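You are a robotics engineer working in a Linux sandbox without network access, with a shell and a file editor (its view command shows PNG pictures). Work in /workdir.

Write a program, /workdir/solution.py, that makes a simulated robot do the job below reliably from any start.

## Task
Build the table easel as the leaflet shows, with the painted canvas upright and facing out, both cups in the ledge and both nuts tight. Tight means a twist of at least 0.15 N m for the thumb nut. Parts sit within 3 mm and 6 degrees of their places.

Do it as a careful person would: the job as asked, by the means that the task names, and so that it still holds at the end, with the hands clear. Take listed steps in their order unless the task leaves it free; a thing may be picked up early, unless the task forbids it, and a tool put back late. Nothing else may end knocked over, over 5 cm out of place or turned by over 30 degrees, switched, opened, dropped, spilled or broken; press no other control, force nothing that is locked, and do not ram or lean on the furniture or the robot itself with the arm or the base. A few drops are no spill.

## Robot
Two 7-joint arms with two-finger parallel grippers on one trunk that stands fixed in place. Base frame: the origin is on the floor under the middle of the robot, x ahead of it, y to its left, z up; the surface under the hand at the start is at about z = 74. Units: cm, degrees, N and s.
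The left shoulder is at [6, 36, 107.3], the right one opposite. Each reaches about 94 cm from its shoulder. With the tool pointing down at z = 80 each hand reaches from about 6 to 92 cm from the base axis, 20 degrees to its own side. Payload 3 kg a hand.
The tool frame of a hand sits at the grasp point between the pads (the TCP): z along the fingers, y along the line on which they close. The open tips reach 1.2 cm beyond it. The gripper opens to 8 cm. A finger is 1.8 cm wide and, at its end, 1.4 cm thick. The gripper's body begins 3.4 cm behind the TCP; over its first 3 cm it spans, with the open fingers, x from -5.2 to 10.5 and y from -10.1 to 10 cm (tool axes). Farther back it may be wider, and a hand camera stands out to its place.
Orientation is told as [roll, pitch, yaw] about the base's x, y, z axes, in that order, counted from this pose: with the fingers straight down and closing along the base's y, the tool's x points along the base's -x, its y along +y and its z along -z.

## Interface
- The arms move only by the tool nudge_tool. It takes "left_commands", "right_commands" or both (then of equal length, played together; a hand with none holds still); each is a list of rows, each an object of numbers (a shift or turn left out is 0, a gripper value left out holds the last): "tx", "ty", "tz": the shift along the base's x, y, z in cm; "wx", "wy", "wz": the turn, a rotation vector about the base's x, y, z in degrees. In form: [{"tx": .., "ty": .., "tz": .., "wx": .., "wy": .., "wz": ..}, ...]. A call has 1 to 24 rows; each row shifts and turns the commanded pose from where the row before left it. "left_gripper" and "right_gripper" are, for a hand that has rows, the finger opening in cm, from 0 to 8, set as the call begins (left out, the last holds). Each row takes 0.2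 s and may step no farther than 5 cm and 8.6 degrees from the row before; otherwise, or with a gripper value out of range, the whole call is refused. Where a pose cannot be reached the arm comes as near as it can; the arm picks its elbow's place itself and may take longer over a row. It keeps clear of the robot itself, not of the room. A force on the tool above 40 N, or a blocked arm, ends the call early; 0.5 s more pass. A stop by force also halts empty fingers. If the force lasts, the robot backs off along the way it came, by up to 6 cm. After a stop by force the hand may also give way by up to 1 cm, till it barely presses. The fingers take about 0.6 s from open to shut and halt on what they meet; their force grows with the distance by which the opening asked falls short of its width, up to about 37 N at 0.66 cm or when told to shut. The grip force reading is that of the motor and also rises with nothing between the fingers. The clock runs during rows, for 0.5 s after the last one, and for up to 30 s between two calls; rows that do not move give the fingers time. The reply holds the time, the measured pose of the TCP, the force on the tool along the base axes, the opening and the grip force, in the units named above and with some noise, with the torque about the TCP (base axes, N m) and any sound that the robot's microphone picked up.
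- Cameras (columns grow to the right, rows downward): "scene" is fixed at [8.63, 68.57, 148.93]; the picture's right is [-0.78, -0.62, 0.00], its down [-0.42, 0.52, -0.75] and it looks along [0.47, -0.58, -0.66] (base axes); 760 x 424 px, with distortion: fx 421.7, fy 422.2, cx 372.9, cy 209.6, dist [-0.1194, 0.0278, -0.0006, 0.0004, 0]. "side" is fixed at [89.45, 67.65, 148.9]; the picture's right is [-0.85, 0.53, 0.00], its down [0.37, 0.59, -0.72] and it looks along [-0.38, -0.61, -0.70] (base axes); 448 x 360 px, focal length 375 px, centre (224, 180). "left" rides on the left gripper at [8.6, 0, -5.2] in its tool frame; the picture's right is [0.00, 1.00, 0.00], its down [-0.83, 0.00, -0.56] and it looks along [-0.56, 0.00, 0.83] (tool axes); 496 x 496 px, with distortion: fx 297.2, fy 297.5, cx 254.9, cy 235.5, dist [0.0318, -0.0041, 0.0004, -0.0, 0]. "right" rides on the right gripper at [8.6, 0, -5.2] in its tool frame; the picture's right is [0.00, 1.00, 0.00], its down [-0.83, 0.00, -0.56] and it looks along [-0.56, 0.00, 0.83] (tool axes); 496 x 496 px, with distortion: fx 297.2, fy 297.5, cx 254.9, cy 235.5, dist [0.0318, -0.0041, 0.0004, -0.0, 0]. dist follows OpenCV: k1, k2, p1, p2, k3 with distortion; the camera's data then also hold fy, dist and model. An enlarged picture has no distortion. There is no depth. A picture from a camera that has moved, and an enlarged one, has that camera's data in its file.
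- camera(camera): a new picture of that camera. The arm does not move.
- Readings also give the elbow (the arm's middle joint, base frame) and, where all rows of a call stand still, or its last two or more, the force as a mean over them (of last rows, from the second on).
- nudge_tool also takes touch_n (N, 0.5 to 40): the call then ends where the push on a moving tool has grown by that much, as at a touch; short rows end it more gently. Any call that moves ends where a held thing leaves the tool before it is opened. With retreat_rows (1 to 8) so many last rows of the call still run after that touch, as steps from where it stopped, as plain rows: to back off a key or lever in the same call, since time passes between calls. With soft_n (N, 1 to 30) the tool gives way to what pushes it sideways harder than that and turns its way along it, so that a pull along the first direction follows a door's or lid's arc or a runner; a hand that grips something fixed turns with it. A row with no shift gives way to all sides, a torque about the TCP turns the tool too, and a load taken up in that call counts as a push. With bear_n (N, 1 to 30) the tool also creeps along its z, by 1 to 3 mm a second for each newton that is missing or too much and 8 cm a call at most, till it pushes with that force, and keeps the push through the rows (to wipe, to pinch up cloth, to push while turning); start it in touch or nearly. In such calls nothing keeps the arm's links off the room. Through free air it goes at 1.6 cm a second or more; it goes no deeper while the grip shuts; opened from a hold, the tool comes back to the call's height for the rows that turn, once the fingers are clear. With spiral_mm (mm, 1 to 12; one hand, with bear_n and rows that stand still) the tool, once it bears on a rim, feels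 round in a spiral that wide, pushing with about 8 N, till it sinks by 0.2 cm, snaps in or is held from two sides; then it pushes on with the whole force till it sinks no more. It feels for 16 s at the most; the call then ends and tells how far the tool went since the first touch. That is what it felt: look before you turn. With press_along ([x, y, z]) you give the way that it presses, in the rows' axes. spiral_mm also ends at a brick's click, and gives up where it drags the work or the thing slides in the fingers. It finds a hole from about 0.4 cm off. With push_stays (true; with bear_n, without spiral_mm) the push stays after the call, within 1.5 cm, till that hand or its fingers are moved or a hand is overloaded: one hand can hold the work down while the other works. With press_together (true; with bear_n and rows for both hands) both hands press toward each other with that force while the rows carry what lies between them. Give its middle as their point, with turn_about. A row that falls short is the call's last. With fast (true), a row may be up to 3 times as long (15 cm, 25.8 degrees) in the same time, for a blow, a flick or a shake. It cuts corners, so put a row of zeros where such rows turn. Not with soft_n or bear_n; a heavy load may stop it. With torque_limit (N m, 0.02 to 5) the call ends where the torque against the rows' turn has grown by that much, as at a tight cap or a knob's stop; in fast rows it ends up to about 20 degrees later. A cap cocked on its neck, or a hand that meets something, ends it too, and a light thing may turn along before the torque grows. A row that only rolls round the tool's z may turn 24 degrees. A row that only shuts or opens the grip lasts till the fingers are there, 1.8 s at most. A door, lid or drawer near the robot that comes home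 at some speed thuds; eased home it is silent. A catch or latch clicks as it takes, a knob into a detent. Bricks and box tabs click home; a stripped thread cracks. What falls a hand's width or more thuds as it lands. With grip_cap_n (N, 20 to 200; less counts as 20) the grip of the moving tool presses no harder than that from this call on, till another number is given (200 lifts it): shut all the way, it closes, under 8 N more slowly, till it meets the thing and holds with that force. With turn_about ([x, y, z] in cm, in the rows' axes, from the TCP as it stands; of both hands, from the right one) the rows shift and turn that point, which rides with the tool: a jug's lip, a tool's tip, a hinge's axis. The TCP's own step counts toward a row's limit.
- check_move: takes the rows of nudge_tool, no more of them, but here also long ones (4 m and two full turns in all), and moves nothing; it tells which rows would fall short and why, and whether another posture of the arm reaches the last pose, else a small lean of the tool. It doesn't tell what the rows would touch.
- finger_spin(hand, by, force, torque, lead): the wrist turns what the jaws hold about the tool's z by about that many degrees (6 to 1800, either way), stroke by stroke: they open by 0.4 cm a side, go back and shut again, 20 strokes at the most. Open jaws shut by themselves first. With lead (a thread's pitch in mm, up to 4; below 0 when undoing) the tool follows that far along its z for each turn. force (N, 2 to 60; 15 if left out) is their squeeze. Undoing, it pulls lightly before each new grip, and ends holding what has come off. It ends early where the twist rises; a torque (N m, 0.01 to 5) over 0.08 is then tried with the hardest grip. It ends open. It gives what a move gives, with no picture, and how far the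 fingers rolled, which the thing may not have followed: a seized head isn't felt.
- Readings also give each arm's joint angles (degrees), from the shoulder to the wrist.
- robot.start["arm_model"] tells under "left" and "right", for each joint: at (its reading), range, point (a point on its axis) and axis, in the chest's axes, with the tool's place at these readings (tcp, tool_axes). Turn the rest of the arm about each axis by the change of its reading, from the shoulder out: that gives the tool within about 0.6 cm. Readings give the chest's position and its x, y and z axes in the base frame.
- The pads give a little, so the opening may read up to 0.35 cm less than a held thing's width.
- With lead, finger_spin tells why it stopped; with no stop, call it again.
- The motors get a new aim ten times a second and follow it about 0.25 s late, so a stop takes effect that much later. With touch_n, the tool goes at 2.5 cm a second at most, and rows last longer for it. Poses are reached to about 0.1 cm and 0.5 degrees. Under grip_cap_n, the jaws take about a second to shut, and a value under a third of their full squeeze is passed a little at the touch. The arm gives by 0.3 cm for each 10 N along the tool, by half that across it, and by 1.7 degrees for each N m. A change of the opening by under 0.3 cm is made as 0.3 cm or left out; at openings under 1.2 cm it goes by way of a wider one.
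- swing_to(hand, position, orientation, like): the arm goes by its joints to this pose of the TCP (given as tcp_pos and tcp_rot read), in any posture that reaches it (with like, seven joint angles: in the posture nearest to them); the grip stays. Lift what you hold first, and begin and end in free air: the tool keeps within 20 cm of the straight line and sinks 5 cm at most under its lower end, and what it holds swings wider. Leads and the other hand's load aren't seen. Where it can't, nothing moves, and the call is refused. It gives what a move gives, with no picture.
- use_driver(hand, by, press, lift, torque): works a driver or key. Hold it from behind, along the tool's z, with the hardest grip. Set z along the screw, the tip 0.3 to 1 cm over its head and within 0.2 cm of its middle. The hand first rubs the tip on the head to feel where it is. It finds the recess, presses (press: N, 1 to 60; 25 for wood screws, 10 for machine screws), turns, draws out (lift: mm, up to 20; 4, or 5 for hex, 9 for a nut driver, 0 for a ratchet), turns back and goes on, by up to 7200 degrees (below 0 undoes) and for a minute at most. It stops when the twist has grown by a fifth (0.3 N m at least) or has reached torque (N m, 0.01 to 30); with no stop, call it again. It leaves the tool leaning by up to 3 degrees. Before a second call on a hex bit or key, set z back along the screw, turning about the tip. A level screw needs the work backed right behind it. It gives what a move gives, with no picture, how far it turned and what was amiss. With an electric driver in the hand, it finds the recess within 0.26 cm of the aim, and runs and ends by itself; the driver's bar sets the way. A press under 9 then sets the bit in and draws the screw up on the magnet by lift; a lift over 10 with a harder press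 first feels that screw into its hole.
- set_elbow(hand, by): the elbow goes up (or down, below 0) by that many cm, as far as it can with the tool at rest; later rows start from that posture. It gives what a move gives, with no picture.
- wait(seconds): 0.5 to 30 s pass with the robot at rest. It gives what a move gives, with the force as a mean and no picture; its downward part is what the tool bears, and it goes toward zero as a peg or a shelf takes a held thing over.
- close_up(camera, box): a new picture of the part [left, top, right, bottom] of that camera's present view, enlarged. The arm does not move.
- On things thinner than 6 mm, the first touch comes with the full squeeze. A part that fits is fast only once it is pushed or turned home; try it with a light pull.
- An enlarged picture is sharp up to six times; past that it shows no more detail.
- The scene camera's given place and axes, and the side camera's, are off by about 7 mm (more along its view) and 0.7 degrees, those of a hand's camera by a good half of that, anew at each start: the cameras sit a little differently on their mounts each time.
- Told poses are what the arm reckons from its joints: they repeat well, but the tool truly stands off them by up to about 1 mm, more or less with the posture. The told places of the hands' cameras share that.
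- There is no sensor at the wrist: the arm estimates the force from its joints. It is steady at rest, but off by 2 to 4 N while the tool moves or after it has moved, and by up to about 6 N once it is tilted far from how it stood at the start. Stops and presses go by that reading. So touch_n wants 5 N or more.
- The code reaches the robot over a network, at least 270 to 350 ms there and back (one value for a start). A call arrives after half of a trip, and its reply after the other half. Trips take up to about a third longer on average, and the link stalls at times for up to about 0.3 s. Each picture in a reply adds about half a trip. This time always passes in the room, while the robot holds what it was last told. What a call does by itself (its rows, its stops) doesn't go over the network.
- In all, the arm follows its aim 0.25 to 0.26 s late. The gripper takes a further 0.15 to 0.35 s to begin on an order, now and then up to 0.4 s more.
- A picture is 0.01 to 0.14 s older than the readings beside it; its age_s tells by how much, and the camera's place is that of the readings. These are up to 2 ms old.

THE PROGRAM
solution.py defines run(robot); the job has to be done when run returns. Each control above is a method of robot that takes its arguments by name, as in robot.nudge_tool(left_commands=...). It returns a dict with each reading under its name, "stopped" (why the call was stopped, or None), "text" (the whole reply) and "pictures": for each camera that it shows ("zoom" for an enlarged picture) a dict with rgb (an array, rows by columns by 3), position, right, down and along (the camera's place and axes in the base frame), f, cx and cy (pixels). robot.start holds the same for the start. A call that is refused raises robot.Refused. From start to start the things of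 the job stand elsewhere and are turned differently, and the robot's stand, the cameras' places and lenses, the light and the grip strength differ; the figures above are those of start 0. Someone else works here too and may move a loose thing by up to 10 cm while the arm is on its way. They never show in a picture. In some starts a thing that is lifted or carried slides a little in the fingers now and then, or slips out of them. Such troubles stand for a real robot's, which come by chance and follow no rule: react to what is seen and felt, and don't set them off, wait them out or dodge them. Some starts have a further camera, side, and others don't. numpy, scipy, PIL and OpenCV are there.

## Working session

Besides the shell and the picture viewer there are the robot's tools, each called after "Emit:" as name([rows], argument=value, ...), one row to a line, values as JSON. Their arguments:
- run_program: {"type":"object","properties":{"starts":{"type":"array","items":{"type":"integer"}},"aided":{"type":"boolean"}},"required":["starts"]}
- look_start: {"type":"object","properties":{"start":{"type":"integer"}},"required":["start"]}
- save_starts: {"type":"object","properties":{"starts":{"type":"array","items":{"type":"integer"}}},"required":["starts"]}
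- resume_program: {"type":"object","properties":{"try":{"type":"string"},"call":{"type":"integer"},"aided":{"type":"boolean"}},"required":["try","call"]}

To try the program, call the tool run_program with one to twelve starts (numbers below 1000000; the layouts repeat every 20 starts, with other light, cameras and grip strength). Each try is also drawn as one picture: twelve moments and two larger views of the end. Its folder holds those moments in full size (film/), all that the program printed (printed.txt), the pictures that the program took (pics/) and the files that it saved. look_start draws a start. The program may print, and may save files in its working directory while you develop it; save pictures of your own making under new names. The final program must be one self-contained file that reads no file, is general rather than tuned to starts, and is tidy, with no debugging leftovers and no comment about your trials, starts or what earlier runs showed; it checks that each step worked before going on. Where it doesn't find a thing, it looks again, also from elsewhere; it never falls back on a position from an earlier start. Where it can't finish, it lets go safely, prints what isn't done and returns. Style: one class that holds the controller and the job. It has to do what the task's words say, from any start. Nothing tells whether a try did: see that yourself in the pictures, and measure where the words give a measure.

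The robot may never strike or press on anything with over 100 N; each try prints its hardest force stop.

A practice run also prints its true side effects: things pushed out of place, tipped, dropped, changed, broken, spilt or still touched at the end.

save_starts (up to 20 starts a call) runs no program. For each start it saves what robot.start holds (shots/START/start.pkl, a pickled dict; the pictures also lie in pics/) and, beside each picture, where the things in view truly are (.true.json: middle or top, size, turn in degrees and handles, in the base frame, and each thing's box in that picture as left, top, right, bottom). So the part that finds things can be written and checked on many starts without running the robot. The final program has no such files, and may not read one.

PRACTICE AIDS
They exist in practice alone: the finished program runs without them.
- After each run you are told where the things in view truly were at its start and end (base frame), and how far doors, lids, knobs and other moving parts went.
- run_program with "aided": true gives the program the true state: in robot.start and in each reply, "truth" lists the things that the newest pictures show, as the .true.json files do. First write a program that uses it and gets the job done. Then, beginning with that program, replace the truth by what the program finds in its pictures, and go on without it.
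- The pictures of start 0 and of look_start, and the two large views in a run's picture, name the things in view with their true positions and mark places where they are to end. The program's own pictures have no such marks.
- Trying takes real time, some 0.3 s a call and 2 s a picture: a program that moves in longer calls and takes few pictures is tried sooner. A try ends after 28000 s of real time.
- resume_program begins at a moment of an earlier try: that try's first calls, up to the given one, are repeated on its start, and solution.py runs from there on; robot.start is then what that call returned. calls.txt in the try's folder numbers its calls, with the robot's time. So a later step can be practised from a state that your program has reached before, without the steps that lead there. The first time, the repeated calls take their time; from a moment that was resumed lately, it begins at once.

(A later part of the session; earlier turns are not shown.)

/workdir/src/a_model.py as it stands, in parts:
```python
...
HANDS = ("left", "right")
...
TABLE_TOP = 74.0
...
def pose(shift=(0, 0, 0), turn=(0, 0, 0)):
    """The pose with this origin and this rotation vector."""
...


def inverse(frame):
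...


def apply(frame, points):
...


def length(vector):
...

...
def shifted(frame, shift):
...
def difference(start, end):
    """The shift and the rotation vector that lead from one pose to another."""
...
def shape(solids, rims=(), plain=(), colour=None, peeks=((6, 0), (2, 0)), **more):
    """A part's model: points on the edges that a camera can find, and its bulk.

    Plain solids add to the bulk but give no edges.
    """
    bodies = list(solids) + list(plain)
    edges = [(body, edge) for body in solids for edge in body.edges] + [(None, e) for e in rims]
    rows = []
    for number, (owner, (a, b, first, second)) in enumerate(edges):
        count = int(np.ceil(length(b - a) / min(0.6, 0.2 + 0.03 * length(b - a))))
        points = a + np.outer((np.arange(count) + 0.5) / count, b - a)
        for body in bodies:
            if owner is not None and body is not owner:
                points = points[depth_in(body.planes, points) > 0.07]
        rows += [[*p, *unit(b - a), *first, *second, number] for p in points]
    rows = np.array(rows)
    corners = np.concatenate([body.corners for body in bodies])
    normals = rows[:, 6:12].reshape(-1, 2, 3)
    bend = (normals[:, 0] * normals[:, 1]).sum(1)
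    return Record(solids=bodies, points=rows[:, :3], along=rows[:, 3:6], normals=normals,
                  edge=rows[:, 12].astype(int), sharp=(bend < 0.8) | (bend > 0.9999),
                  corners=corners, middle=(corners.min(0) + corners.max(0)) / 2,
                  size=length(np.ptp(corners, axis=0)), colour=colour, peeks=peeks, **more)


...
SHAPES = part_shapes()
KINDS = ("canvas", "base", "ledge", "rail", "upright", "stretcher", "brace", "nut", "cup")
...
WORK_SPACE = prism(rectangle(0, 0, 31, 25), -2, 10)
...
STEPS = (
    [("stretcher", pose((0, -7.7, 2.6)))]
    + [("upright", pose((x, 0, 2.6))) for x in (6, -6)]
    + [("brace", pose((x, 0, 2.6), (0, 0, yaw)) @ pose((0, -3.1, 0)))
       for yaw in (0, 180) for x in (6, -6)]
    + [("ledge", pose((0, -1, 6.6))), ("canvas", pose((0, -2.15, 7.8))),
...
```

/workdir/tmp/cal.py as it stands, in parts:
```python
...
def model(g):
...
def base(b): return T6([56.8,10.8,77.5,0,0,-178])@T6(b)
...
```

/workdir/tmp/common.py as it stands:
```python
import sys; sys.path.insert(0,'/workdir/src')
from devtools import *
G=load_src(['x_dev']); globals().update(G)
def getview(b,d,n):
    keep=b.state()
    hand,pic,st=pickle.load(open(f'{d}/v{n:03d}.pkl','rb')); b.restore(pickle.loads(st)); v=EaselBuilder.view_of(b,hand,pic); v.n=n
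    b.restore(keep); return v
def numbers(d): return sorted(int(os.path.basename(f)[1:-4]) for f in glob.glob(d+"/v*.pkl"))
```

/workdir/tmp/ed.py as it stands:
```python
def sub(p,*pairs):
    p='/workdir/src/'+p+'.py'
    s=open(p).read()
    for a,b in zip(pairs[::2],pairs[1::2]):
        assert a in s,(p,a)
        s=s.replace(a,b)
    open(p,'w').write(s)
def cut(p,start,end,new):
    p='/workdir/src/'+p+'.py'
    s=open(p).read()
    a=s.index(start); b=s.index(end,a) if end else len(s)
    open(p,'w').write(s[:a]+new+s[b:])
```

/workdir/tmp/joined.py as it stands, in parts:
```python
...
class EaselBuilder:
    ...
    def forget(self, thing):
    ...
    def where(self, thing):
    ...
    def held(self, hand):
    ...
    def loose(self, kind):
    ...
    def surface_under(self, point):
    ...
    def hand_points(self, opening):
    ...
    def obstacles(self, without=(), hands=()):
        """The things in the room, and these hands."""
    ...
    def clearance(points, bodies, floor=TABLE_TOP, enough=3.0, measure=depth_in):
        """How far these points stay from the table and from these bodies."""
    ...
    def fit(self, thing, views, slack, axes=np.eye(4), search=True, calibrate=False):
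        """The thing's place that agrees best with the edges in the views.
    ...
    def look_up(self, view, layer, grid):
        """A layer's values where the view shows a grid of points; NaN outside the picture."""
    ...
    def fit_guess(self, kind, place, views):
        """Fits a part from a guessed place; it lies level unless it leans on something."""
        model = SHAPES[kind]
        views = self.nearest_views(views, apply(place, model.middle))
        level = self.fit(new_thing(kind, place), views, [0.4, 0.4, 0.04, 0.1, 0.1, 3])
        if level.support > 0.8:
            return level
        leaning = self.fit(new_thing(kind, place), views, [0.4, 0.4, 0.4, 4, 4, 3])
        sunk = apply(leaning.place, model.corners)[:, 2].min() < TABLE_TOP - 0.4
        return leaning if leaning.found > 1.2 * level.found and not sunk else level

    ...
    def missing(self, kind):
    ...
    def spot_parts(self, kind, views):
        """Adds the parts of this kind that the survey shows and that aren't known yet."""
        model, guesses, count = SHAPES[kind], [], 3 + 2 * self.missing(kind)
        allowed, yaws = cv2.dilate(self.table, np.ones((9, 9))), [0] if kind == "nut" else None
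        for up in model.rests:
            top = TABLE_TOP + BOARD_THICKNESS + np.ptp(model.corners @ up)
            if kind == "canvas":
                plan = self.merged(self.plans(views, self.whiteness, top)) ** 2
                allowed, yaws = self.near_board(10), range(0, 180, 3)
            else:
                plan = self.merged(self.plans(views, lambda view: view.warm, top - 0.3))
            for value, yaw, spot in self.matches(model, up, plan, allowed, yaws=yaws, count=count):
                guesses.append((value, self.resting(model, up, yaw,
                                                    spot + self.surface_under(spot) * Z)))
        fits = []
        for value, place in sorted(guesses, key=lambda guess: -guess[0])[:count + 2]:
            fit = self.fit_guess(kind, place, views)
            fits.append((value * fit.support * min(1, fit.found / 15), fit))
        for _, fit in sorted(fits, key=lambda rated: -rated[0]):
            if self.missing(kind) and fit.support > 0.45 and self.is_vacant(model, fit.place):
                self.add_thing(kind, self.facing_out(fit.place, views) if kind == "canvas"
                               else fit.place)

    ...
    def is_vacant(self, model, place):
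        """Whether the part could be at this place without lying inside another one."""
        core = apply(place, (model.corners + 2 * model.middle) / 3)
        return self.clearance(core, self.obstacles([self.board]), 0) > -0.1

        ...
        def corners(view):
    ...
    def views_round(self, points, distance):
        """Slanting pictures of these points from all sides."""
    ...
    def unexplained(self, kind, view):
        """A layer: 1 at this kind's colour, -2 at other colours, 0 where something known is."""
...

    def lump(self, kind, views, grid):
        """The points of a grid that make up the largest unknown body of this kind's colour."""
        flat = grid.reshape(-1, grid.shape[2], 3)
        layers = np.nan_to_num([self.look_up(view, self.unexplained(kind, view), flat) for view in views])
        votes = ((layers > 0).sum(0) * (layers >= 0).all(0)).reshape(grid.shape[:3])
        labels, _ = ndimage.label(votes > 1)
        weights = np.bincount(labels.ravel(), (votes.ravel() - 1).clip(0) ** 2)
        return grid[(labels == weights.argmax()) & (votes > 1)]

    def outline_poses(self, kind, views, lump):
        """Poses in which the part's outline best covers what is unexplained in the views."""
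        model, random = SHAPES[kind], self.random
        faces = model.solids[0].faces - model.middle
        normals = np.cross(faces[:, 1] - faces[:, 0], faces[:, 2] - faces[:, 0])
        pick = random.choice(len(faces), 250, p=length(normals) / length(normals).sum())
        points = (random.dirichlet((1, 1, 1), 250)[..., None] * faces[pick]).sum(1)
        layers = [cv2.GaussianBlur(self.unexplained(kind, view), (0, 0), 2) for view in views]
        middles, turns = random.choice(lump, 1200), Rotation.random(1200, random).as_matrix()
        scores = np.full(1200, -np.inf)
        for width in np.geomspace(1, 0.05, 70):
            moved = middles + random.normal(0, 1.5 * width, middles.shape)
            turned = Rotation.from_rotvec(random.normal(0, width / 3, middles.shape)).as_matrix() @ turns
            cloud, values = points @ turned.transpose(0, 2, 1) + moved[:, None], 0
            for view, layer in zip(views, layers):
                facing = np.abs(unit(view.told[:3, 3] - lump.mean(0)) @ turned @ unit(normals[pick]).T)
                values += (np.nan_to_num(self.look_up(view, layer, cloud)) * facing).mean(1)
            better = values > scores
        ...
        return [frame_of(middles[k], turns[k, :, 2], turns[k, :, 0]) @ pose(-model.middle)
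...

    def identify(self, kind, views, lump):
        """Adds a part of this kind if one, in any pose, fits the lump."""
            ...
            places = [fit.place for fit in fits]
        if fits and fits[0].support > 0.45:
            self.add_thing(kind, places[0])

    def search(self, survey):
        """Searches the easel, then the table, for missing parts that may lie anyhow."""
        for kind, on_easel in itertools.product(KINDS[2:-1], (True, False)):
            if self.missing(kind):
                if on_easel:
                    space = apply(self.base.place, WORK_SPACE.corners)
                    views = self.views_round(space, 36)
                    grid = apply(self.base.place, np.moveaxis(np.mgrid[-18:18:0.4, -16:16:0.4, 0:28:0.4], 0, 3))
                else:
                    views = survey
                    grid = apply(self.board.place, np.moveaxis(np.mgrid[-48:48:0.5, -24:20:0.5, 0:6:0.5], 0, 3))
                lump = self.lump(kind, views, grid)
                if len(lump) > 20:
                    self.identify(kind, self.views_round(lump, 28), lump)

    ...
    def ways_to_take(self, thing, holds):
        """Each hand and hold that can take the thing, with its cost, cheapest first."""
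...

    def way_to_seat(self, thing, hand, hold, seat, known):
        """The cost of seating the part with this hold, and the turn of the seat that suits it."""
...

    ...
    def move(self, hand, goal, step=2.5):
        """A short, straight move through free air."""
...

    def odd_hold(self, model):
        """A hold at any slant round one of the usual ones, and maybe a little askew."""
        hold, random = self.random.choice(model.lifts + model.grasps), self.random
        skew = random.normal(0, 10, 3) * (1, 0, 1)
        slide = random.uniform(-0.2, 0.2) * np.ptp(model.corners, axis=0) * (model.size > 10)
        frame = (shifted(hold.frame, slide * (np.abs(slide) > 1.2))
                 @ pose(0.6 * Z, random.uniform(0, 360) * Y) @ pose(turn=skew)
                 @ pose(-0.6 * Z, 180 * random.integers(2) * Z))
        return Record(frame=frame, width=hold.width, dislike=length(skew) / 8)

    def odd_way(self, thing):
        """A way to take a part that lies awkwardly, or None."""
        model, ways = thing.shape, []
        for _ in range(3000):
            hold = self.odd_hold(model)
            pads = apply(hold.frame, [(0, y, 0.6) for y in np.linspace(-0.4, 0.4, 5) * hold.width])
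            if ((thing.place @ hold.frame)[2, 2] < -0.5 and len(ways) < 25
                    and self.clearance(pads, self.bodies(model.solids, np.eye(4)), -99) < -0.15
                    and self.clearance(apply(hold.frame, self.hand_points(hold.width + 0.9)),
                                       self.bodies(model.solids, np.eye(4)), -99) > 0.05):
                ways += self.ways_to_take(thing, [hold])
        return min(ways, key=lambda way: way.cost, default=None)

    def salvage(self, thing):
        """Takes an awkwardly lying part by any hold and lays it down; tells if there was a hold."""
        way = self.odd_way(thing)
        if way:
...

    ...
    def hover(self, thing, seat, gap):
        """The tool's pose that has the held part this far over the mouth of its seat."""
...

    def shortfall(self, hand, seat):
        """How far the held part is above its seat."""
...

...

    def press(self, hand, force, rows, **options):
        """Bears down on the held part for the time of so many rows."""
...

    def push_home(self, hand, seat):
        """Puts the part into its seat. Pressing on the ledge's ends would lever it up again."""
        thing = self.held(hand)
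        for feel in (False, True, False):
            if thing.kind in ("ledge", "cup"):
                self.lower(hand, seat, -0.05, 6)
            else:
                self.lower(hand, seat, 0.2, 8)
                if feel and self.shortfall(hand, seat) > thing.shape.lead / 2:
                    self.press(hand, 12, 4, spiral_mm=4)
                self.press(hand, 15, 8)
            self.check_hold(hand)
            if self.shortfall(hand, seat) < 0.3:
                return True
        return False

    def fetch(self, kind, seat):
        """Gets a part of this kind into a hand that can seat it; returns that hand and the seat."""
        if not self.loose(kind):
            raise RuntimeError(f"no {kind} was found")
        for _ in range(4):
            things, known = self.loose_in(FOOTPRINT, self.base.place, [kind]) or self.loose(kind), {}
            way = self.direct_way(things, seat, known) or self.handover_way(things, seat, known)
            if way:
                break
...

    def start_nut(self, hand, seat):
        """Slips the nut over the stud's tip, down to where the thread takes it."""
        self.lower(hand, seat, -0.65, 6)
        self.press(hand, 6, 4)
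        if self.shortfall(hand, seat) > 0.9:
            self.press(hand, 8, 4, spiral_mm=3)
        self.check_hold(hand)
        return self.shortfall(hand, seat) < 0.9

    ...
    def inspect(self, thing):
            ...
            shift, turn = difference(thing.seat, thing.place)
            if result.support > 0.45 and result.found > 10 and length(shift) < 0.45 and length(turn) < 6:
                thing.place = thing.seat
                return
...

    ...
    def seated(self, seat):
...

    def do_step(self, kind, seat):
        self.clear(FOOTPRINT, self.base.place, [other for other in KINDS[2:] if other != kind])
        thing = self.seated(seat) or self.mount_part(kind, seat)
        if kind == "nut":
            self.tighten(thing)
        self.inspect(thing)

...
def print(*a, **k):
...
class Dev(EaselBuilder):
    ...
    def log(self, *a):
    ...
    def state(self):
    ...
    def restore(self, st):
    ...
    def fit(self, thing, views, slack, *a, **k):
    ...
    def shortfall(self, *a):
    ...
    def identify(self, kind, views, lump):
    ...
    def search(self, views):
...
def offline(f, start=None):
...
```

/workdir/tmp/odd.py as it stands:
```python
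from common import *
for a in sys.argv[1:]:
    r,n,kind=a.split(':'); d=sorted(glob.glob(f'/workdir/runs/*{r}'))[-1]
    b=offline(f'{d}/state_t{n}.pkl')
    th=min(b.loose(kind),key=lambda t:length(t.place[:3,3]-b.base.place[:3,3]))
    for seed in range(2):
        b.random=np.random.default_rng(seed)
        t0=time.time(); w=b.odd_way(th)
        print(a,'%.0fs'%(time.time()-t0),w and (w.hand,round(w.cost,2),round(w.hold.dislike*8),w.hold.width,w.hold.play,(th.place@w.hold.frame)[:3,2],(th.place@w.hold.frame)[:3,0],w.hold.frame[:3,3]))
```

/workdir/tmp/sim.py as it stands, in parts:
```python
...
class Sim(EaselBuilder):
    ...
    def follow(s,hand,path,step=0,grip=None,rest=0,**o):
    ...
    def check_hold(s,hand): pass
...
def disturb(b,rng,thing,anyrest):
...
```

```bash
cd /workdir/tmp && cat > e.py <<'E'
from ed import *
cut('f_handle','    def odd_hold(self','    def salvage','')
sub('e_plan','''    def way_to_seat(self''','''    def odd_hold(self, model):
        """A hold at any slant near one of the usual ones, and maybe a little askew."""
        hold, random = self.random.choice(model.lifts + model.grasps), self.random
        skew = random.normal(0, 12, 3) * (1, 0, 1)
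        slide = random.uniform(-0.25, 0.25) * np.ptp(model.corners, axis=0)
        slide *= np.abs(hold.frame[:3, 1]) < 0.01
        frame = (shifted(hold.frame, slide) @ pose(0.6 * Z, random.uniform(0, 360) * Y)
                 @ pose(turn=skew) @ pose(-0.6 * Z, 180 * random.integers(2) * Z))
        return Record(frame=frame, width=hold.width, dislike=length(skew) / 8)

    def odd_way(self, thing):
        """A way to take a part that lies awkwardly, or None."""
        own, bodies, ways = self.bodies(thing.shape.solids, thing.place), self.obstacles([self.board]), []
        for _ in range(20000):
            hold = self.odd_hold(thing.shape)
            tool = thing.place @ hold.frame
            if (tool[2, 2] < -0.5 and all(
                    self.clearance(apply(tool, [(0, side * hold.width, 0.6)]), own) < -0.12
                    for side in (-0.35, 0.35))
                    and self.clearance(apply(tool, self.hand_points(hold.width + 0.9)), bodies) > 0.1):
                ways += self.ways_to_take(thing, [hold])
                if len(ways) > 25:
                    break
        return min(ways, key=lambda way: way.cost, default=None)

    def way_to_seat(self''')
E
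python3 e.py; cd ..;export OMP_NUM_THREADS=1; python3 tmp/odd.py 161:614:brace 162:442:brace 163:624:rail 170:867:rail 166:694:ledge 171:504:ledge 168:1037:rail | sed 's/array//g; s/np.float64//'
```

```text
161:614:brace 13s None
161:614:brace 13s None
162:442:brace 12s ('right', (1.72), 4, 1.4, 1.6, ([ 0.62,  0.12, -0.78]), ([-0.78, -0.04, -0.63]), ([0.02, 2.22, 2.44]))
162:442:brace 9s ('right', (1.74), 6, 1.4, 1.6, ([ 0.66,  0.  , -0.75]), ([-0.74, -0.13, -0.66]), ([-0.06,  2.19,  2.87]))
163:624:rail 16s None
163:624:rail 17s ('left', (6.56), 22, 5, 0.9, ([ 0.38,  0.09, -0.92]), ([0.03, 0.99, 0.11]), ([ 5.33, -0.22,  1.4 ]))
170:867:rail 15s None
170:867:rail 18s None
166:694:ledge 2s ('right', (1.04), 7, 5.6, 1.6, ([-0.01, -0.45, -0.89]), ([-0.72, -0.62,  0.31]), ([ 4.94, -0.06,  0.41]))
166:694:ledge 1s ('right', (1.69), 11, 5.6, 1.6, ([ 0.05, -0.47, -0.88]), ([ 0.86,  0.47, -0.2 ]), ([ 3.8 , -0.03,  0.19]))
171:504:ledge 3s ('left', (0.41), 2, 5.6, 1.6, ([-0.54, -0.23, -0.81]), ([-0.36,  0.93, -0.02]), ([-8.62,  0.01,  0.1 ]))
171:504:ledge 4s ('left', (0.85), 5, 5.6, 1.6, ([-0.4 , -0.42, -0.82]), ([-0.45,  0.87, -0.23]), ([-6.29,  0.05, -0.1 ]))
168:1037:rail 2s ('left', (1.51), 3, 1.8, 1.6, ([ 0.15,  0.19, -0.97]), ([-0.59, -0.77, -0.24]), ([7.99, 2.72, 0.89]))
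168:1037:rail 3s ('left', (1.08), 4, 1.8, 1.6, ([ 0.46,  0.51, -0.73]), ([0.42, 0.6 , 0.69]), ([8.12, 2.53, 0.91]))
```

```bash
cd /workdir && cat > tmp/insp.py <<'E'
import glob,re,sys,numpy as np,collections
np.set_printoptions(precision=2,suppress=True,linewidth=160)
D=collections.defaultdict(list)
for f in sorted(sum([glob.glob(f'runs/{r}*/log.txt') for r in sys.argv[1:]],[])):
    L=open(f).read().split('\n')
    for i,l in enumerate(L):
        m=re.match(r'\[(\d+)\] inspect (\w+) (.*)',l)
        if m and '==' in L[i+1]:
            v=[float(x) for x in re.findall(r'-?\d+\.\d*',m.group(3))]
            D[m.group(2)].append(v[-6:]+[len(v)/6])
for k,v in D.items():
    v=np.array(v); print(k,len(v),'mean',v.mean(0),'max',np.abs(v).max(0),'end %.2f'%(v[:,2]+6*np.abs(np.radians(v[:,4]))).max())
E
python3 tmp/insp.py 034 035 037
```

```text
stretcher 31 mean [ 0.06  0.01  0.12  0.04 -0.51  0.09  1.  ] max [0.23 0.04 0.29 0.2  1.3  0.3  1.  ] end 0.38
upright 62 mean [ 0.02 -0.02 -0.03  0.04  0.04  0.04  1.  ] max [0.12 0.13 0.09 0.5  0.4  1.4  1.  ] end 0.06
brace 114 mean [-0.    0.01 -0.05  0.17  0.02 -0.03  1.13] max [0.06 0.34 0.21 0.9  1.   1.   2.  ] end 0.08
ledge 25 mean [-0.04 -0.08 -0.01  0.04  0.02 -0.18  1.  ] max [0.16 0.17 0.03 0.3  0.1  0.7  1.  ] end 0.01
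canvas 23 mean [ 0.   -0.01 -0.07  0.15 -0.11 -0.    1.  ] max [0.15 0.05 0.17 0.5  0.6  0.7  1.  ] end 0.08
rail 20 mean [-0.09 -0.08  0.    2.1  -0.15  0.15  1.  ] max [0.31 0.17 0.08 2.6  0.4  1.7  1.  ] end 0.09
nut 37 mean [ 0.   -0.04  0.03  0.21  0.01  0.02  1.  ] max [0.2  0.28 0.33 1.4  1.2  0.2  1.  ] end 0.24
cup 33 mean [-0.   -0.05 -0.05  0.09 -0.35 -0.03  1.03] max [0.28 0.19 0.36 1.9  3.1  0.3  2.  ] end 0.44
```

```bash
cd /workdir/tmp && cat > e.py <<'E'
from ed import *
sub('a_model','''size=length(np.ptp(corners, axis=0)), colour=colour, peeks=peeks, **more)''',
'''size=length(np.ptp(corners, axis=0)), span=min(6, corners[:, 0].max()),
                  colour=colour, peeks=peeks, **more)''')
sub('e_plan','''            if (tool[2, 2] < -0.5 and all(
                    self.clearance(apply(tool, [(0, side * hold.width, 0.6)]), own) < -0.12
                    for side in (-0.35, 0.35))
''','''            pads = apply(tool, [[(0, s * (hold.width / 2 - 0.3), 0.6)] for s in (-1, 1)])
            if (tool[2, 2] < -0.5 and all(self.clearance(pad, own) < -0.12 for pad in pads)
''')
cut('f_handle','    def shortfall(self','    def press(self','''    def shortfall(self, thing, seat):
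        """How far a part is above its seat, at its higher end."""
        place = inverse(self.base.place) @ self.where(thing)
        return place[2, 3] - seat[2, 3] + thing.shape.span * abs(place[2, 0])

    def lower(self, hand, seat, beyond, force):
        """Lowers the held part to its seat and this far beyond, or till it meets this force."""
        thing = self.held(hand)
        for gap in [*np.arange(self.shortfall(thing, seat) - 3, 0, -3), -beyond]:
            goal = self.hover(thing, seat, gap - thing.shape.lead)
            if self.follow(hand, [goal], step=0.3 if gap > 0 else 0.2, touch_n=force):
                return
            if gap != -beyond:
                self.check_hold(hand)

''')
cut('f_handle','    def push_home(self','    def fetch(self','''    def push_home(self, hand, seat):
        """Puts the part into its seat; tells if it went in.

        Pressing on the ledge's ends would lever it up again. A rail that rides on a corner of
        the canvas is raised and moved towards that corner.
        """
        thing = self.held(hand)
        for feel in (False, True, False):
            if thing.kind in ("ledge", "cup"):
                self.lower(hand, seat, -0.05, 6)
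            else:
                self.lower(hand, seat, 0.2, 8)
                if feel and self.shortfall(thing, seat) > thing.shape.lead / 2 + 0.1:
                    self.press(hand, 12, 4, spiral_mm=4)
                self.press(hand, 15, 8)
            self.check_hold(hand)
            if self.shortfall(thing, seat) < 0.35:
                return True
            if thing.kind == "rail" and self.shortfall(thing, seat) < 1:
                seat = seat @ pose(0.13 * np.sign(self.where(thing)[2, 0]) * X)
                self.move(hand, self.hover(thing, seat, -2), step=0.5)
        return False

''')
sub('f_handle','''        self.lower(hand, seat, -0.65, 6)
        self.press(hand, 6, 4)
        if self.shortfall(hand, seat) > 0.9:''','''        nut = self.held(hand)
        self.lower(hand, seat, -0.65, 6)
        self.press(hand, 6, 4)
        if self.shortfall(nut, seat) > 0.9:''',
'return self.shortfall(hand, seat) < 0.9','return self.shortfall(nut, seat) < 0.9',
'''            if result.support > 0.45 and result.found > 10 and length(shift) < 0.45 and length(turn) < 6:
''','''            if (result.support > 0.45 and result.found > 10 and length(turn) < 6
                    and max(length(shift), self.shortfall(thing, thing.seat)) < 0.45):
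''',
'''        if not self.loose(kind):
            raise RuntimeError(f"no {kind} was found")
''','''        if self.missing(kind):
            raise RuntimeError(f"a {kind} is missing")
''')
sub('d_find','''        return self.clearance(core, self.obstacles([self.board]), 0) > -0.1''','''        return self.clearance(core, self.obstacles([self.board])) > -0.1''',
'without lying inside another one.','without lying inside another one or the table.')
cut('d_search','    def lump(self','    def outline_poses','''    def lumps(self, kind, views, frame, *ranges):
        """The largest unknown bodies of this kind's colour that rest on something, as points."""
        grid = apply(frame, np.moveaxis(np.mgrid[ranges], 0, 3))
        flat = grid.reshape(-1, grid.shape[2], 3)
        layers = np.nan_to_num([self.look_up(view, self.unexplained(kind, view), flat) for view in views])
        votes = ((layers > 0).sum(0) * (layers >= 0).all(0)).reshape(grid.shape[:3])
        labels, _ = ndimage.label(votes > 1)
        weights = np.bincount(labels.ravel(), (votes.ravel() - 1).clip(0) ** 2)
        lumps = [grid[(labels == label) & (votes > 1)] for label in np.argsort(-weights)[:8]]
        return [lump for lump in lumps if len(lump) > 20 and self.clearance(lump, self.obstacles()) < 1][:3]

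''')
sub('d_search','if fits and fits[0].support > 0.45:','if fits and fits[0].support > 0.45 and self.is_vacant(model, places[0]):')
cut('d_search','    def search(self',None,'''    def search(self, survey):
        """Searches the easel, then the table, for missing parts that may lie anyhow."""
        for kind, on_easel in itertools.product(KINDS[2:-1], (True, False)):
            if not self.missing(kind):
                continue
            if on_easel:
                views = self.views_round(apply(self.base.place, WORK_SPACE.corners), 36)
                lumps = self.lumps(kind, views, self.base.place, *np.s_[-18:18:0.4, -16:16:0.4, 0:28:0.4])
            else:
                lumps = self.lumps(kind, survey, self.board.place, *np.s_[-48:48:0.5, -24:20:0.5, 0:6:0.5])
            for lump in lumps:
                if self.missing(kind):
                    self.identify(kind, self.views_round(lump, 28), lump)
''')
sub('g_job','''    def do_step(self, kind, seat):
''','''    def do_step(self, kind, seat):
        """Fits one part. Till the rail holds the canvas, a knock may have thrown that off."""
        if kind == "rail" and not self.seated(seat):
            self.do_step("canvas", dict(STEPS)["canvas"])
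''')
cut('x_dev','    def lump(self','    def identify','''    def lumps(self, kind, views, *a):
        r = super().lumps(kind, views, *a); self.log('lumps', kind, [(len(l), l.mean(0).round(1)) for l in r], 'views', [v.n for v in views])
        return r
''')
E
python3 e.py; cd ..; grep -n "shortfall" src/*.py; cat tmp/sim.py | head -60
```

```text
src/f_handle.py:248:    def shortfall(self, thing, seat):
src/f_handle.py:256:        for gap in [*np.arange(self.shortfall(thing, seat) - 3, 0, -3), -beyond]:
src/f_handle.py:281:                if feel and self.shortfall(thing, seat) > thing.shape.lead / 2 + 0.1:
src/f_handle.py:285:            if self.shortfall(thing, seat) < 0.35:
src/f_handle.py:287:            if thing.kind == "rail" and self.shortfall(thing, seat) < 1:
src/f_handle.py:323:        if self.shortfall(nut, seat) > 0.9:
src/f_handle.py:326:        return self.shortfall(nut, seat) < 0.9
src/f_handle.py:380:                    and max(length(shift), self.shortfall(thing, thing.seat)) < 0.45):
src/x_dev.py:81:    def shortfall(self, *a):
src/x_dev.py:82:        r = super().shortfall(*a)
src/x_dev.py:83:        if self.verbose > 1: self.log('  shortfall %.2f' % r)
# planner-level simulation: sim.py [seed] layouts...
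from common import *
import re
STATES={}
for f in sorted(glob.glob('/workdir/runs/*/state_-1.pkl')):
    STATES[int(re.search(r'_start(\d+)',f).group(1))%20]=f
class Sim(EaselBuilder):
    restore=Dev.restore
    notes=None
    def note(s,*a): s.notes.append(' '.join(map(str,a)))
    def set_tool(s,hand,T):
        s.readings[hand+'_tcp_pos']=T[:3,3].copy()
        s.readings[hand+'_tcp_rot']=Rotation.from_matrix(T[:3,:3]@np.diag([-1,1,-1])).as_euler('xyz',degrees=True)
    def follow(s,hand,path,step=0,grip=None,rest=0,**o):
        if grip is not None: s.readings[hand+'_opening']=min(8,grip) if grip else s.width
        if len(path):
            s.set_tool(hand,path[-1]); q=s.posture(hand,path[-1])
            if q is not None: s.readings[hand+"_joint angles"]=q
        s.calls+=1
    def act(s,control,**a):
        if control=='swing_to': s.set_tool(a['hand'],pose(a['position'],a['orientation'])@TOOL_DOWN)
        if control=='finger_spin':
            th=s.held(a['hand'])
            return 'torque'
    def can_follow(s,hand,path): return True
    def snap(s,*a,**k): return None
    def locate(s,*a,**k): pass
    def check_hold(s,hand): pass
    def find_seat(s,kind,seat,*a): return seat
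    def find_easel(s,*a,**k): return True
    def inspect(s,thing): thing.place=thing.seat
    def take(s,hand,thing,hold):
        s.width=hold.width; t=s.where(thing)@hold.frame
        s.note(hand[0].upper()+('h' if thing.carrier else '')+':'+thing.kind[:3]) 
        super().take(hand,thing,hold)
    def set_down(s,hand,place):
        s.note('down'); super().set_down(hand,place)
    def way_cost(s): pass
def load(L):
    o=offline(STATES[L]); b=Sim(o.robot); b.restore(o.state()); b.notes=[]; b.calls=0
    b.bias={h:np.eye(4) for h in HANDS}
    T=truth(L)
    for name,kind,up in (('dipper cup','cup',Z),('upright','upright',Y)):
        for t in T:
            if t['name']==name and b.missing(kind) and all(length(apply(u.place,u.shape.middle)[:2]-t['centre'][:2])>2 for u in b.loose(kind)):
                c=np.array([*t['centre'][:2],0.]); c[2]=b.surface_under(c)
                b.add_thing(kind,b.resting(SHAPES[kind],up,183 if kind=='upright' else 0,c))
    return b
def disturb(b,rng,thing,anyrest):
    for _ in range(50):
        c=apply(thing.place,thing.shape.middle); a=rng.uniform(0,6.28); r=rng.uniform(3,10)
        spot=c+r*np.array([np.cos(a),np.sin(a),0]); spot[2]=b.surface_under(spot)
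        up=thing.shape.rests[rng.integers(len(thing.shape.rests))] if anyrest else max(thing.shape.rests,key=lambda ax:thing.place[2,:3]@ax)
        yaw=heading(pose(turn=swing(thing.place[:3,:3]@up,Z))@thing.place@inverse(b.resting(thing.shape,up,0)))
        pl=b.resting(thing.shape,up,rng.uniform(0,360) if anyrest else yaw+rng.uniform(-30,30),spot)
        pts=apply(pl,b.part_points[thing.kind])
        pl=shifted(pl,(max(b.surface_under(p) for p in apply(pl,thing.shape.corners))-spot[2])*Z)
        if b.clearance(pts,b.obstacles([thing,b.board]),0)>(0.3 if anyrest else 1) and (np.abs(apply(inverse(b.board.place),spot))[:2]<(42,19)).all():
            thing.place=pl; return
def simulate(L,seed=0,stop=None):
```

```bash
cd /workdir && cat > tmp/flip.py <<'E'
from common import *
def test(d,st,ns,kinds):
    b=offline(st); views=[getview(b,d,n) for n in ns]
    for kind in kinds:
        old=b.loose(kind)
        for t in old: b.forget(t)
        res=[]; og=b.fit_guess
        def fg(k,p,v):
            r=og(k,p,v); res.append(r); return r
        b.fit_guess=fg; b.spot_parts(kind,views); del b.fit_guess
        new=b.loose(kind)
        ok=len(new)==len(old) and all(min(length(difference(n.place,o.place)[1])/10+length(difference(n.place,o.place)[0]) for o in old)<1 for n in new)
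        res.sort(key=lambda r:-r.support**2*r.found)
        print(d[-12:],kind,'OK ' if ok else 'DIFF',new and new[0].place[2,:3],' | '.join('%s %.2f %.0f'%('+Z' if r.place[2,2]>.7 else '-Z' if r.place[2,2]<-.7 else 'Y',r.support,r.found) for r in res[:4]),flush=True)
if __name__=='__main__':
  for d in sorted(sum([glob.glob(f'/workdir/runs/{r}*') for r in sys.argv[1:]],[])):
    if os.path.exists(d+'/state_-1.pkl'): test(d,d+'/state_-1.pkl',numbers(d)[:6],('rail','ledge'))
E
export OMP_NUM_THREADS=1; (timeout 550 python3 tmp/flip.py 034 > tmp/f1.txt 2>&1 &  timeout 550 python3 tmp/flip.py 037 > tmp/f2.txt 2>&1; wait); cat tmp/f1.txt tmp/f2.txt
```

```text
034_start122 rail OK  [-0.  0.  1.] +Z 0.78 207 | -Z 0.66 233 | +Z 0.57 164 | -Z 0.50 185
034_start122 ledge OK  [-0. -0.  1.] +Z 0.94 551 | +Z 0.77 450 | -Z 0.92 277 | -Z 0.77 232
034_start124 rail OK  [0. 0. 1.] +Z 0.78 218 | -Z 0.66 243 | +Z 0.56 155 | -Z 0.47 174
034_start124 ledge OK  [0. 0. 1.] +Z 0.89 545 | +Z 0.70 431 | -Z 0.82 240 | -Z 0.62 183
034_start125 rail OK  [-0.  0.  1.] +Z 0.78 222 | -Z 0.65 244 | +Z 0.60 170 | -Z 0.51 190
034_start125 ledge OK  [-0.05  0.08  1.  ] +Z 0.93 589 | +Z 0.72 454 | -Z 0.88 272 | -Z 0.63 189
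034_start127 rail OK  [0. 0. 1.] +Z 0.84 242 | -Z 0.70 268 | +Z 0.61 175 | -Z 0.51 195
034_start127 ledge OK  [-0.  0.  1.] +Z 0.94 532 | +Z 0.73 416 | -Z 0.90 263 | -Z 0.71 208
034_start129 rail OK  [ 0. -0.  1.] +Z 0.80 230 | -Z 0.67 255 | +Z 0.58 169 | -Z 0.50 192
034_start129 ledge OK  [-0. -0.  1.] +Z 0.94 590 | +Z 0.77 490 | -Z 0.89 276 | -Z 0.72 224
034_start130 rail OK  [-0.  0.  1.] +Z 0.90 241 | -Z 0.74 266 | +Z 0.68 181 | -Z 0.57 205
034_start130 ledge OK  [-0.04  0.09  1.  ] +Z 0.94 585 | +Z 0.79 492 | -Z 0.92 279 | -Z 0.77 237
034_start131 rail OK  [-0.  0.  1.] +Z 0.78 226 | -Z 0.66 251 | +Z 0.57 166 | -Z 0.50 191
034_start131 ledge OK  [-0. -0.  1.] +Z 0.92 576 | +Z 0.72 449 | -Z 0.84 254 | -Z 0.66 198
034_start132 rail OK  [0. 0. 1.] +Z 0.76 215 | -Z 0.64 240 | +Z 0.55 156 | -Z 0.48 179
034_start132 ledge OK  [-0.03 -0.13  0.99] +Z 0.96 673 | +Z 0.78 547 | -Z 0.94 320 | -Z 0.76 261
034_start133 rail OK  [-0.  0.  1.] +Z 0.82 242 | -Z 0.68 262 | +Z 0.60 178 | -Z 0.50 195
034_start133 ledge OK  [-0.  0.  1.] +Z 0.96 585 | +Z 0.78 476 | -Z 0.93 264 | -Z 0.76 215
034_start136 rail OK  [0. 0. 1.] +Z 0.73 202 | -Z 0.61 225 | +Z 0.51 141 | -Z 0.43 161
034_start136 ledge OK  [0.03 0.1  0.99] +Z 0.95 602 | +Z 0.75 475 | -Z 0.92 297 | -Z 0.72 230
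037_start160 rail OK  [-0. -0.  1.] +Z 0.94 245 | -Z 0.75 267 | +Z 0.66 172 | -Z 0.56 199
037_start160 ledge OK  [ 0. -0.  1.] +Z 0.94 668 | +Z 0.77 548 | -Z 0.89 292 | -Z 0.69 227
037_start161 rail OK  [0. 0. 1.] +Z 0.94 246 | -Z 0.77 273 | +Z 0.68 178 | -Z 0.58 204
037_start161 ledge OK  [0. 0. 1.] +Z 0.96 693 | +Z 0.77 554 | -Z 0.95 337 | -Z 0.75 267
037_start162 rail OK  [-0.  0.  1.] +Z 0.84 237 | -Z 0.70 262 | +Z 0.61 176 | -Z 0.52 196
037_start162 ledge OK  [ 0. -0.  1.] +Z 0.95 570 | +Z 0.78 467 | -Z 0.93 284 | -Z 0.79 241
037_start163 rail OK  [-0. -0.  1.] +Z 0.83 239 | -Z 0.68 261 | +Z 0.60 172 | -Z 0.52 198
037_start163 ledge OK  [-0. -0.  1.] +Z 0.91 648 | +Z 0.72 514 | -Z 0.81 273 | -Z 0.60 200
037_start164 rail OK  [-0.  0.  1.] +Z 0.85 249 | -Z 0.70 273 | +Z 0.61 181 | -Z 0.52 202
037_start164 ledge OK  [ 0. -0.  1.] +Z 0.91 554 | +Z 0.75 459 | -Z 0.84 245 | -Z 0.67 197
037_start165 rail OK  [0. 0. 1.] +Z 0.84 235 | -Z 0.69 258 | +Z 0.62 173 | -Z 0.53 197
037_start165 ledge OK  [-0.05  0.08  1.  ] +Z 0.93 587 | +Z 0.73 458 | -Z 0.87 267 | -Z 0.64 200
037_start166 rail OK  [-0. -0.  1.] +Z 0.84 234 | -Z 0.70 258 | +Z 0.60 167 | -Z 0.52 193
037_start166 ledge OK  [-0. -0.  1.] +Z 0.95 670 | +Z 0.77 544 | -Z 0.89 293 | -Z 0.71 231
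037_start167 rail OK  [0. 0. 1.] +Z 0.86 248 | -Z 0.71 273 | +Z 0.61 175 | -Z 0.51 195
037_start167 ledge OK  [-0. -0.  1.] +Z 0.94 584 | +Z 0.74 468 | -Z 0.89 266 | -Z 0.67 212
037_start168 rail OK  [-0.  0.  1.] +Z 0.91 242 | -Z 0.74 266 | +Z 0.63 169 | -Z 0.54 196
037_start168 ledge OK  [ 0. -0.  1.] +Z 0.96 703 | +Z 0.78 569 | -Z 0.93 326 | -Z 0.75 262
037_start169 rail OK  [-0.  0.  1.] +Z 0.78 225 | -Z 0.65 250 | +Z 0.57 165 | -Z 0.48 184
037_start169 ledge OK  [-0. -0.  1.] +Z 0.92 586 | +Z 0.75 477 | -Z 0.86 268 | -Z 0.66 206
037_start170 rail OK  [-0.  0.  1.] +Z 0.84 224 | -Z 0.69 250 | +Z 0.62 165 | -Z 0.51 185
037_start170 ledge OK  [-0.04  0.09  1.  ] +Z 0.96 610 | +Z 0.81 520 | -Z 0.95 290 | -Z 0.79 248
037_start171 rail OK  [-0.  0.  1.] +Z 0.74 214 | -Z 0.63 239 | +Z 0.52 150 | -Z 0.47 180
037_start171 ledge OK  [-0. -0.  1.] +Z 0.92 577 | +Z 0.72 450 | -Z 0.85 256 | -Z 0.65 197
```

```bash
cd /workdir/tmp && cat > e.py <<'E'
from ed import *
sub('d_find','fits.append((value * fit.support * min(1, fit.found / 15), fit))','fits.append((value * fit.support ** 2 * fit.found, fit))')
E
python3 e.py; cd ..; cat > tmp/resurvey.py <<'E'
from common import *
for d in sorted(sum([glob.glob(f'/workdir/runs/{r}*') for r in sys.argv[1:]],[])):
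    if not os.path.exists(d+'/state_-1.pkl'): continue
    b=offline(d+'/state_-1.pkl'); views=[getview(b,d,n) for n in numbers(d)[:6]]
    old=[t for t in b.things if t.kind in KINDS[:-1]]
    for t in old: b.forget(t)
    out=[]
    for kind in KINDS[:-1]:
        b.spot_parts(kind,views)
        for o in [t for t in old if t.kind==kind]:
            def dist(n):
                return min(length(difference(n.place@pose(turn=t*Z),o.place)[1])/10*(kind!='nut')+length(apply(n.place,n.shape.middle)-apply(o.place,o.shape.middle)) for t in n.shape.turns)
            m=min([dist(n) for n in b.loose(kind)],default=99)
            if m>0.7: out.append('%s %.1f'%(kind,m))
    print(d[-12:],out,flush=True)
E
export OMP_NUM_THREADS=1; (timeout 570 python3 tmp/resurvey.py 034 035_start14 035_start152 035_start154 > tmp/f1.txt 2>&1 &  timeout 570 python3 tmp/resurvey.py 037 035_start15[5-9] > tmp/f2.txt 2>&1; wait); cat tmp/f1.txt tmp/f2.txt
```

```text
034_start122 []
034_start124 []
034_start125 ['upright 0.8']
034_start127 []
034_start129 []
034_start130 []
034_start131 ['upright 0.9']
034_start132 ['upright 0.7']
034_start133 []
034_start136 []
035_start140 []
035_start142 []
035_start148 []
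035_start152 ['stretcher 9.3']
035_start154 []
035_start155 []
035_start156 []
035_start157 []
035_start158 []
035_start159 []
037_start160 []
037_start161 []
037_start162 []
037_start163 []
037_start164 []
037_start165 ['nut 39.9']
037_start166 []
037_start167 []
037_start168 []
037_start169 ['stretcher 8.9']
037_start170 []
```

```bash
cd /workdir && cat > tmp/t.py <<'E'
from common import *
for r,kind in (('035_start152','stretcher'),('037_start169','stretcher'),('037_start165','nut'),('037_start160','stretcher'),('037_start161','stretcher')):
    d='/workdir/runs/'+r
    b=offline(d+'/state_-1.pkl'); views=[getview(b,d,n) for n in numbers(d)[:6]]
    old=b.loose(kind); print(r,'old',[(apply(t.place,t.shape.middle),t.place[2,:3]) for t in old])
    for t in [t for t in b.things if t.kind in KINDS[KINDS.index(kind):]]: b.forget(t)
    res=[]; og=b.fit_guess
    def fg(k,p,v):
        r=og(k,p,v); res.append(r); return r
    b.fit_guess=fg; b.spot_parts(kind,views)
    for r in res: print('   ',apply(r.place,SHAPES[kind].middle),r.place[2,:3],'%.2f %.0f'%(r.support,r.found))
    print('  new',[(apply(t.place,t.shape.middle),t.place[2,:3]) for t in b.loose(kind)])
E
export OMP_NUM_THREADS=1; python3 tmp/t.py | sed 's/array//g'
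```

```text
035_start152 old [(([45.64, 39.88, 75.57]), ([-0.01,  0.04,  1.  ]))]
    [46.13 39.93 75.81] [-0.  1. -0.] 0.70 319
    [45.09 39.95 75.82] [0. 1. 0.] 0.49 187
    [45.64 39.88 75.57] [ 0.01 -0.04  1.  ] 0.83 192
    [45.64 39.88 75.58] [-0.01  0.04  1.  ] 0.82 192
    [45.65 39.98 76.3 ] [ 0.  0. -1.] 0.37 190
    [45.65 39.98 76.31] [-0. -0. -1.] 0.37 190
    [46.08 38.93 75.79] [ 0.  1. -0.] 0.33 153
  new [(([46.13, 39.93, 75.81]), ([-0.,  1., -0.]))]
037_start169 old [(([47.77, 43.77, 75.57]), ([ 0.02, -0.11,  0.99]))]
    [48.19 43.79 75.81] [-0.  1. -0.] 0.65 287
    [47.77 43.77 75.57] [ 0.02 -0.11  0.99] 0.77 182
    [47.77 43.77 75.57] [-0.02  0.11  0.99] 0.77 182
    [47.66 43.83 76.22] [ 0.  0. -1.] 0.41 199
    [47.66 43.83 76.22] [-0. -0. -1.] 0.41 199
    [47.16 43.8  75.81] [0. 1. 0.] 0.42 169
    [ 32.52 -51.27  75.27] [0. 0. 1.] 0.17 17
  new [(([48.19, 43.79, 75.81]), ([-0.,  1., -0.]))]
037_start165 old [(([40.14, -0.95, 75.41]), ([-0.,  0.,  1.])), (([ 35.86, -40.59,  74.58]), ([0.15, 0.13, 0.98]))]
    [40.14 -0.95 75.41] [-0.  0.  1.] 0.64 250
    [39.11  8.06 75.43] [-0. -0.  1.] 0.65 212
    [ 24.86 -52.78  74.96] [-0.03  0.21  0.98] 0.35 32
    [ 88.58 -52.49  74.56] [-0. -0.  1.] 0.12 17
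    [ 54.8  -31.89  74.58] [ 0.17 -0.24  0.96] 0.45 122
    [ 64.09 -25.56  74.56] [ 0. -0.  1.] 0.48 138
  new [(([40.14, -0.95, 75.41]), ([-0.,  0.,  1.])), (([39.11,  8.06, 75.43]), ([-0., -0.,  1.]))]
037_start160 old [(([50.  , 28.81, 75.82]), ([-0.,  1., -0.]))]
    [50.   28.81 75.82] [-0.  1. -0.] 0.64 313
    [49.01 28.79 75.82] [-0.  1.  0.] 0.39 185
    [49.78 28.83 75.58] [-0.01 -0.21  0.98] 0.70 200
    [49.78 28.84 75.58] [0.01 0.21 0.98] 0.70 198
    [49.65 28.83 76.68] [ 0.01  0.14 -0.99] 0.41 237
    [49.65 28.83 76.68] [-0.01 -0.14 -0.99] 0.40 235
    [50.14 27.79 75.87] [-0.01  0.99 -0.16] 0.41 191
  new [(([50.  , 28.81, 75.82]), ([-0.,  1., -0.]))]
037_start161 old [(([56.76, 28.87, 75.8 ]), ([0., 1., 0.]))]
    [56.76 28.87 75.8 ] [0. 1. 0.] 0.57 259
    [55.78 28.96 75.79] [-0.  1. -0.] 0.35 178
    [56.07 28.92 75.54] [-0.02  0.09  1.  ] 0.65 182
    [56.07 28.92 75.54] [ 0.02 -0.09  1.  ] 0.65 182
    [56.29 28.95 76.21] [-0. -0. -1.] 0.33 193
    [56.29 28.95 76.21] [ 0.  0. -1.] 0.33 193
    [56.76 27.81 75.77] [-0.  1. -0.] 0.28 129
  new [(([56.76, 28.87, 75.8 ]), ([0., 1., 0.]))]
```

```bash
cd /workdir/tmp && cat > e.py <<'E'
from ed import *
sub('d_find','''        sunk = apply(leaning.place, model.corners)[:, 2].min() < TABLE_TOP - 0.4
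''','''        sunk = any(corner[2] < self.surface_under(corner) - 0.4
                   for corner in apply(leaning.place, model.corners))
''')
E
python3 e.py; cd ..; sed -n 60,200p tmp/sim.py; cat > tmp/t.py <<'E'
import sys; args=sys.argv[1:]; sys.argv=sys.argv[:1]
from common import *
src=open('/workdir/tmp/sim.py').read().split('def simulate')[0]; exec(src)
kind=args[0]; step={'ledge':7,'rail':9}[kind]; rng=np.random.default_rng(int(args[1]))
for d in sorted(glob.glob('/workdir/runs/035*')):
  for up in (-Z,Y,-Y):
    f=f'{d}/state_{step}.pkl'
    if not os.path.exists(f): continue
    o=offline(f); b=Sim(o.robot); b.restore(o.state()); b.notes=[]; b.calls=0; b.bias={h:np.eye(4) for h in HANDS}
    th=b.loose(kind)[0]; keep=th.shape.rests; th.shape.rests=[up]; disturb(b,rng,th,True); th.shape.rests=keep
    where=apply(inverse(b.base.place)@th.place,th.shape.middle).round(); up_=th.place[2,:3].round()
    t0=time.time()
    try: b.do_step(*STEPS[step]); r='OK'
    except RuntimeError as e: r=str(e)
    print(d[-3:],up_,where[:2],r,' '.join(b.notes),'%.0fs'%(time.time()-t0),flush=True)
E
export OMP_NUM_THREADS=1; (timeout 500 python3 tmp/t.py ledge 0 > tmp/f1.txt 2>&1 &  timeout 500 python3 tmp/t.py rail 0 > tmp/f2.txt 2>&1; wait); cat tmp/f1.txt tmp/f2.txt
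```

```text
def simulate(L,seed=0,stop=None):
    b=load(L); rng=np.random.default_rng(seed*100+L); t0=time.process_time(); bad=0; worst=0
    for n,(name,f,a) in enumerate([('base',b.position_base,())]+[(k,b.do_step,(k,s)) for k,s in STEPS]):
        if seed and name!='canvas' and b.loose(name):
            r=rng.random()
            if r<.5: disturb(b,rng,b.loose(name)[0],r<.25)
        if stop==n-1: return b
        t1=time.process_time()
        try: f(*a); b.note('|')
        except RuntimeError as e:
            b.note(f'\n   !!{n-1} {name}: {e}',[(apply(t.place,t.shape.middle).round(1),t.place[2,:3].round(1)) for t in b.loose(name)],'\n'); bad+=1
            for h in HANDS:
                if b.held(h): b.held(h).carrier=None; t=None
                b.set_tool(h,pose((58,58*SIDE[h],112),20*SIDE[h]*Z)@TOOL_DOWN)
            if name=='base': b.base.place=b.site()
            elif not b.seated(a[1]):
                t=b.loose(name)[0]; t.carrier='base'; t.place=t.seat=a[1]
        worst=max(worst,time.process_time()-t1)
    print(f'L{L} s{seed} bad={bad} {time.process_time()-t0:.0f}s max {worst:.0f}s',' '.join(b.notes) if bad or os.environ.get('V') else 'downs=%d'%b.notes.count('down'),flush=True)
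if __name__=='__main__':
    for L in map(int,sys.argv[2:]): simulate(L,int(sys.argv[1]))
140 [ 0.  0. -1.] [-24.   4.] OK L:led Rh:led 2s
140 [0. 1. 0.] [-28.  16.] OK L:led Rh:led 2s
140 [ 0. -1.  0.] [-23.   1.] OK L:led Rh:led 2s
Traceback (most recent call last):
  File "/workdir/tmp/t.py", line 13, in <module>
    try: b.do_step(*STEPS[step]); r='OK'
         ~~~~~~~~~^^^^^^^^^^^^^^
  File "/workdir/tmp/joined.py", line 1927, in do_step
    thing = self.seated(seat) or self.mount_part(kind, seat)
                                 ~~~~~~~~~~~~~~~^^^^^^^^^^^^
  File "/workdir/tmp/joined.py", line 1801, in mount_part
    hand, goal = self.fetch(kind, seat)
                 ~~~~~~~~~~^^^^^^^^^^^^
  File "/workdir/tmp/joined.py", line 1746, in fetch
    way = self.direct_way(things, seat, known) or self.handover_way(things, seat, known)
                                                  ~~~~~~~~~~~~~~~~~^^^^^^^^^^^^^^^^^^^^^
  File "/workdir/tmp/joined.py", line 1316, in handover_way
    way.meeting = self.meeting_place(way, hold) if cost < np.inf else None
                  ~~~~~~~~~~~~~~~~~~^^^^^^^^^^^
  File "/workdir/tmp/joined.py", line 1326, in meeting_place
    to_part = inverse(frame_of(way.thing.shape.middle, -first - second, across))
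  File "/workdir/tmp/joined.py", line 45, in inverse
    return np.linalg.inv(frame)
           ~~~~~~~~~~~~~^^^^^^^
numpy.linalg.LinAlgError: Singular matrix
140 [ 0.  0. -1.] [28.  1.] OK R:rai Lh:rai 2s
140 [0. 1. 0.] [29. -3.] OK L:rai Rh:rai 3s
140 [ 0. -1.  0.] [27.  6.] OK L:rai Rh:rai 3s
142 [ 0.  0. -1.] [16. 12.] OK R:nut down R:rai down R:rai Lh:rai 64s
142 [0. 1. 0.] [19.  6.] OK R:rai Lh:rai 3s
142 [ 0. -1.  0.] [19. 13.] OK L:rai Rh:rai 4s
152 [ 0.  0. -1.] [30. -3.] OK R:rai Lh:rai 4s
152 [0. 1. 0.] [31. -2.] OK L:rai Rh:rai 4s
152 [ 0. -1.  0.] [19. -5.] OK L:rai Rh:rai 4s
154 [ 0.  0. -1.] [15. -1.] OK L:rai Rh:rai 4s
154 [0. 1. 0.] [21. -4.] OK L:rai Rh:rai 3s
154 [ 0. -1.  0.] [26.  2.] OK L:rai Rh:rai 3s
155 [ 0.  0. -1.] [32. 14.] OK L:rai Rh:rai 3s
155 [0. 1. 0.] [30. 11.] OK R:rai Lh:rai 2s
155 [ 0. -1.  0.] [33. 11.] OK R:rai Lh:rai 2s
156 [ 0.  0. -1.] [29.  5.] OK R:rai Lh:rai 3s
156 [0. 1. 0.] [19.  1.] OK L:rai Rh:rai 4s
156 [ 0. -1.  0.] [29.  7.] OK L:rai Rh:rai 3s
157 [ 0.  0. -1.] [17.  1.] OK L:rai down L:rai Rh:rai 7s
157 [0. 1. 0.] [28. -7.] OK L:rai Rh:rai 4s
157 [ 0. -1.  0.] [29.  3.] OK L:rai Rh:rai 3s
158 [ 0.  0. -1.] [29. -4.] OK L:rai Rh:rai 4s
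158 [0. 1. 0.] [20.  4.] OK L:rai Rh:rai 4s
158 [ 0. -1.  0.] [32. -6.] OK L:rai Rh:rai 4s
159 [ 0.  0. -1.] [30.  2.] OK L:rai Rh:rai 5s
159 [0. 1. 0.] [17. -5.] OK L:rai Rh:rai 4s
159 [ 0. -1.  0.] [33. -4.] OK L:rai Rh:rai 4s
```

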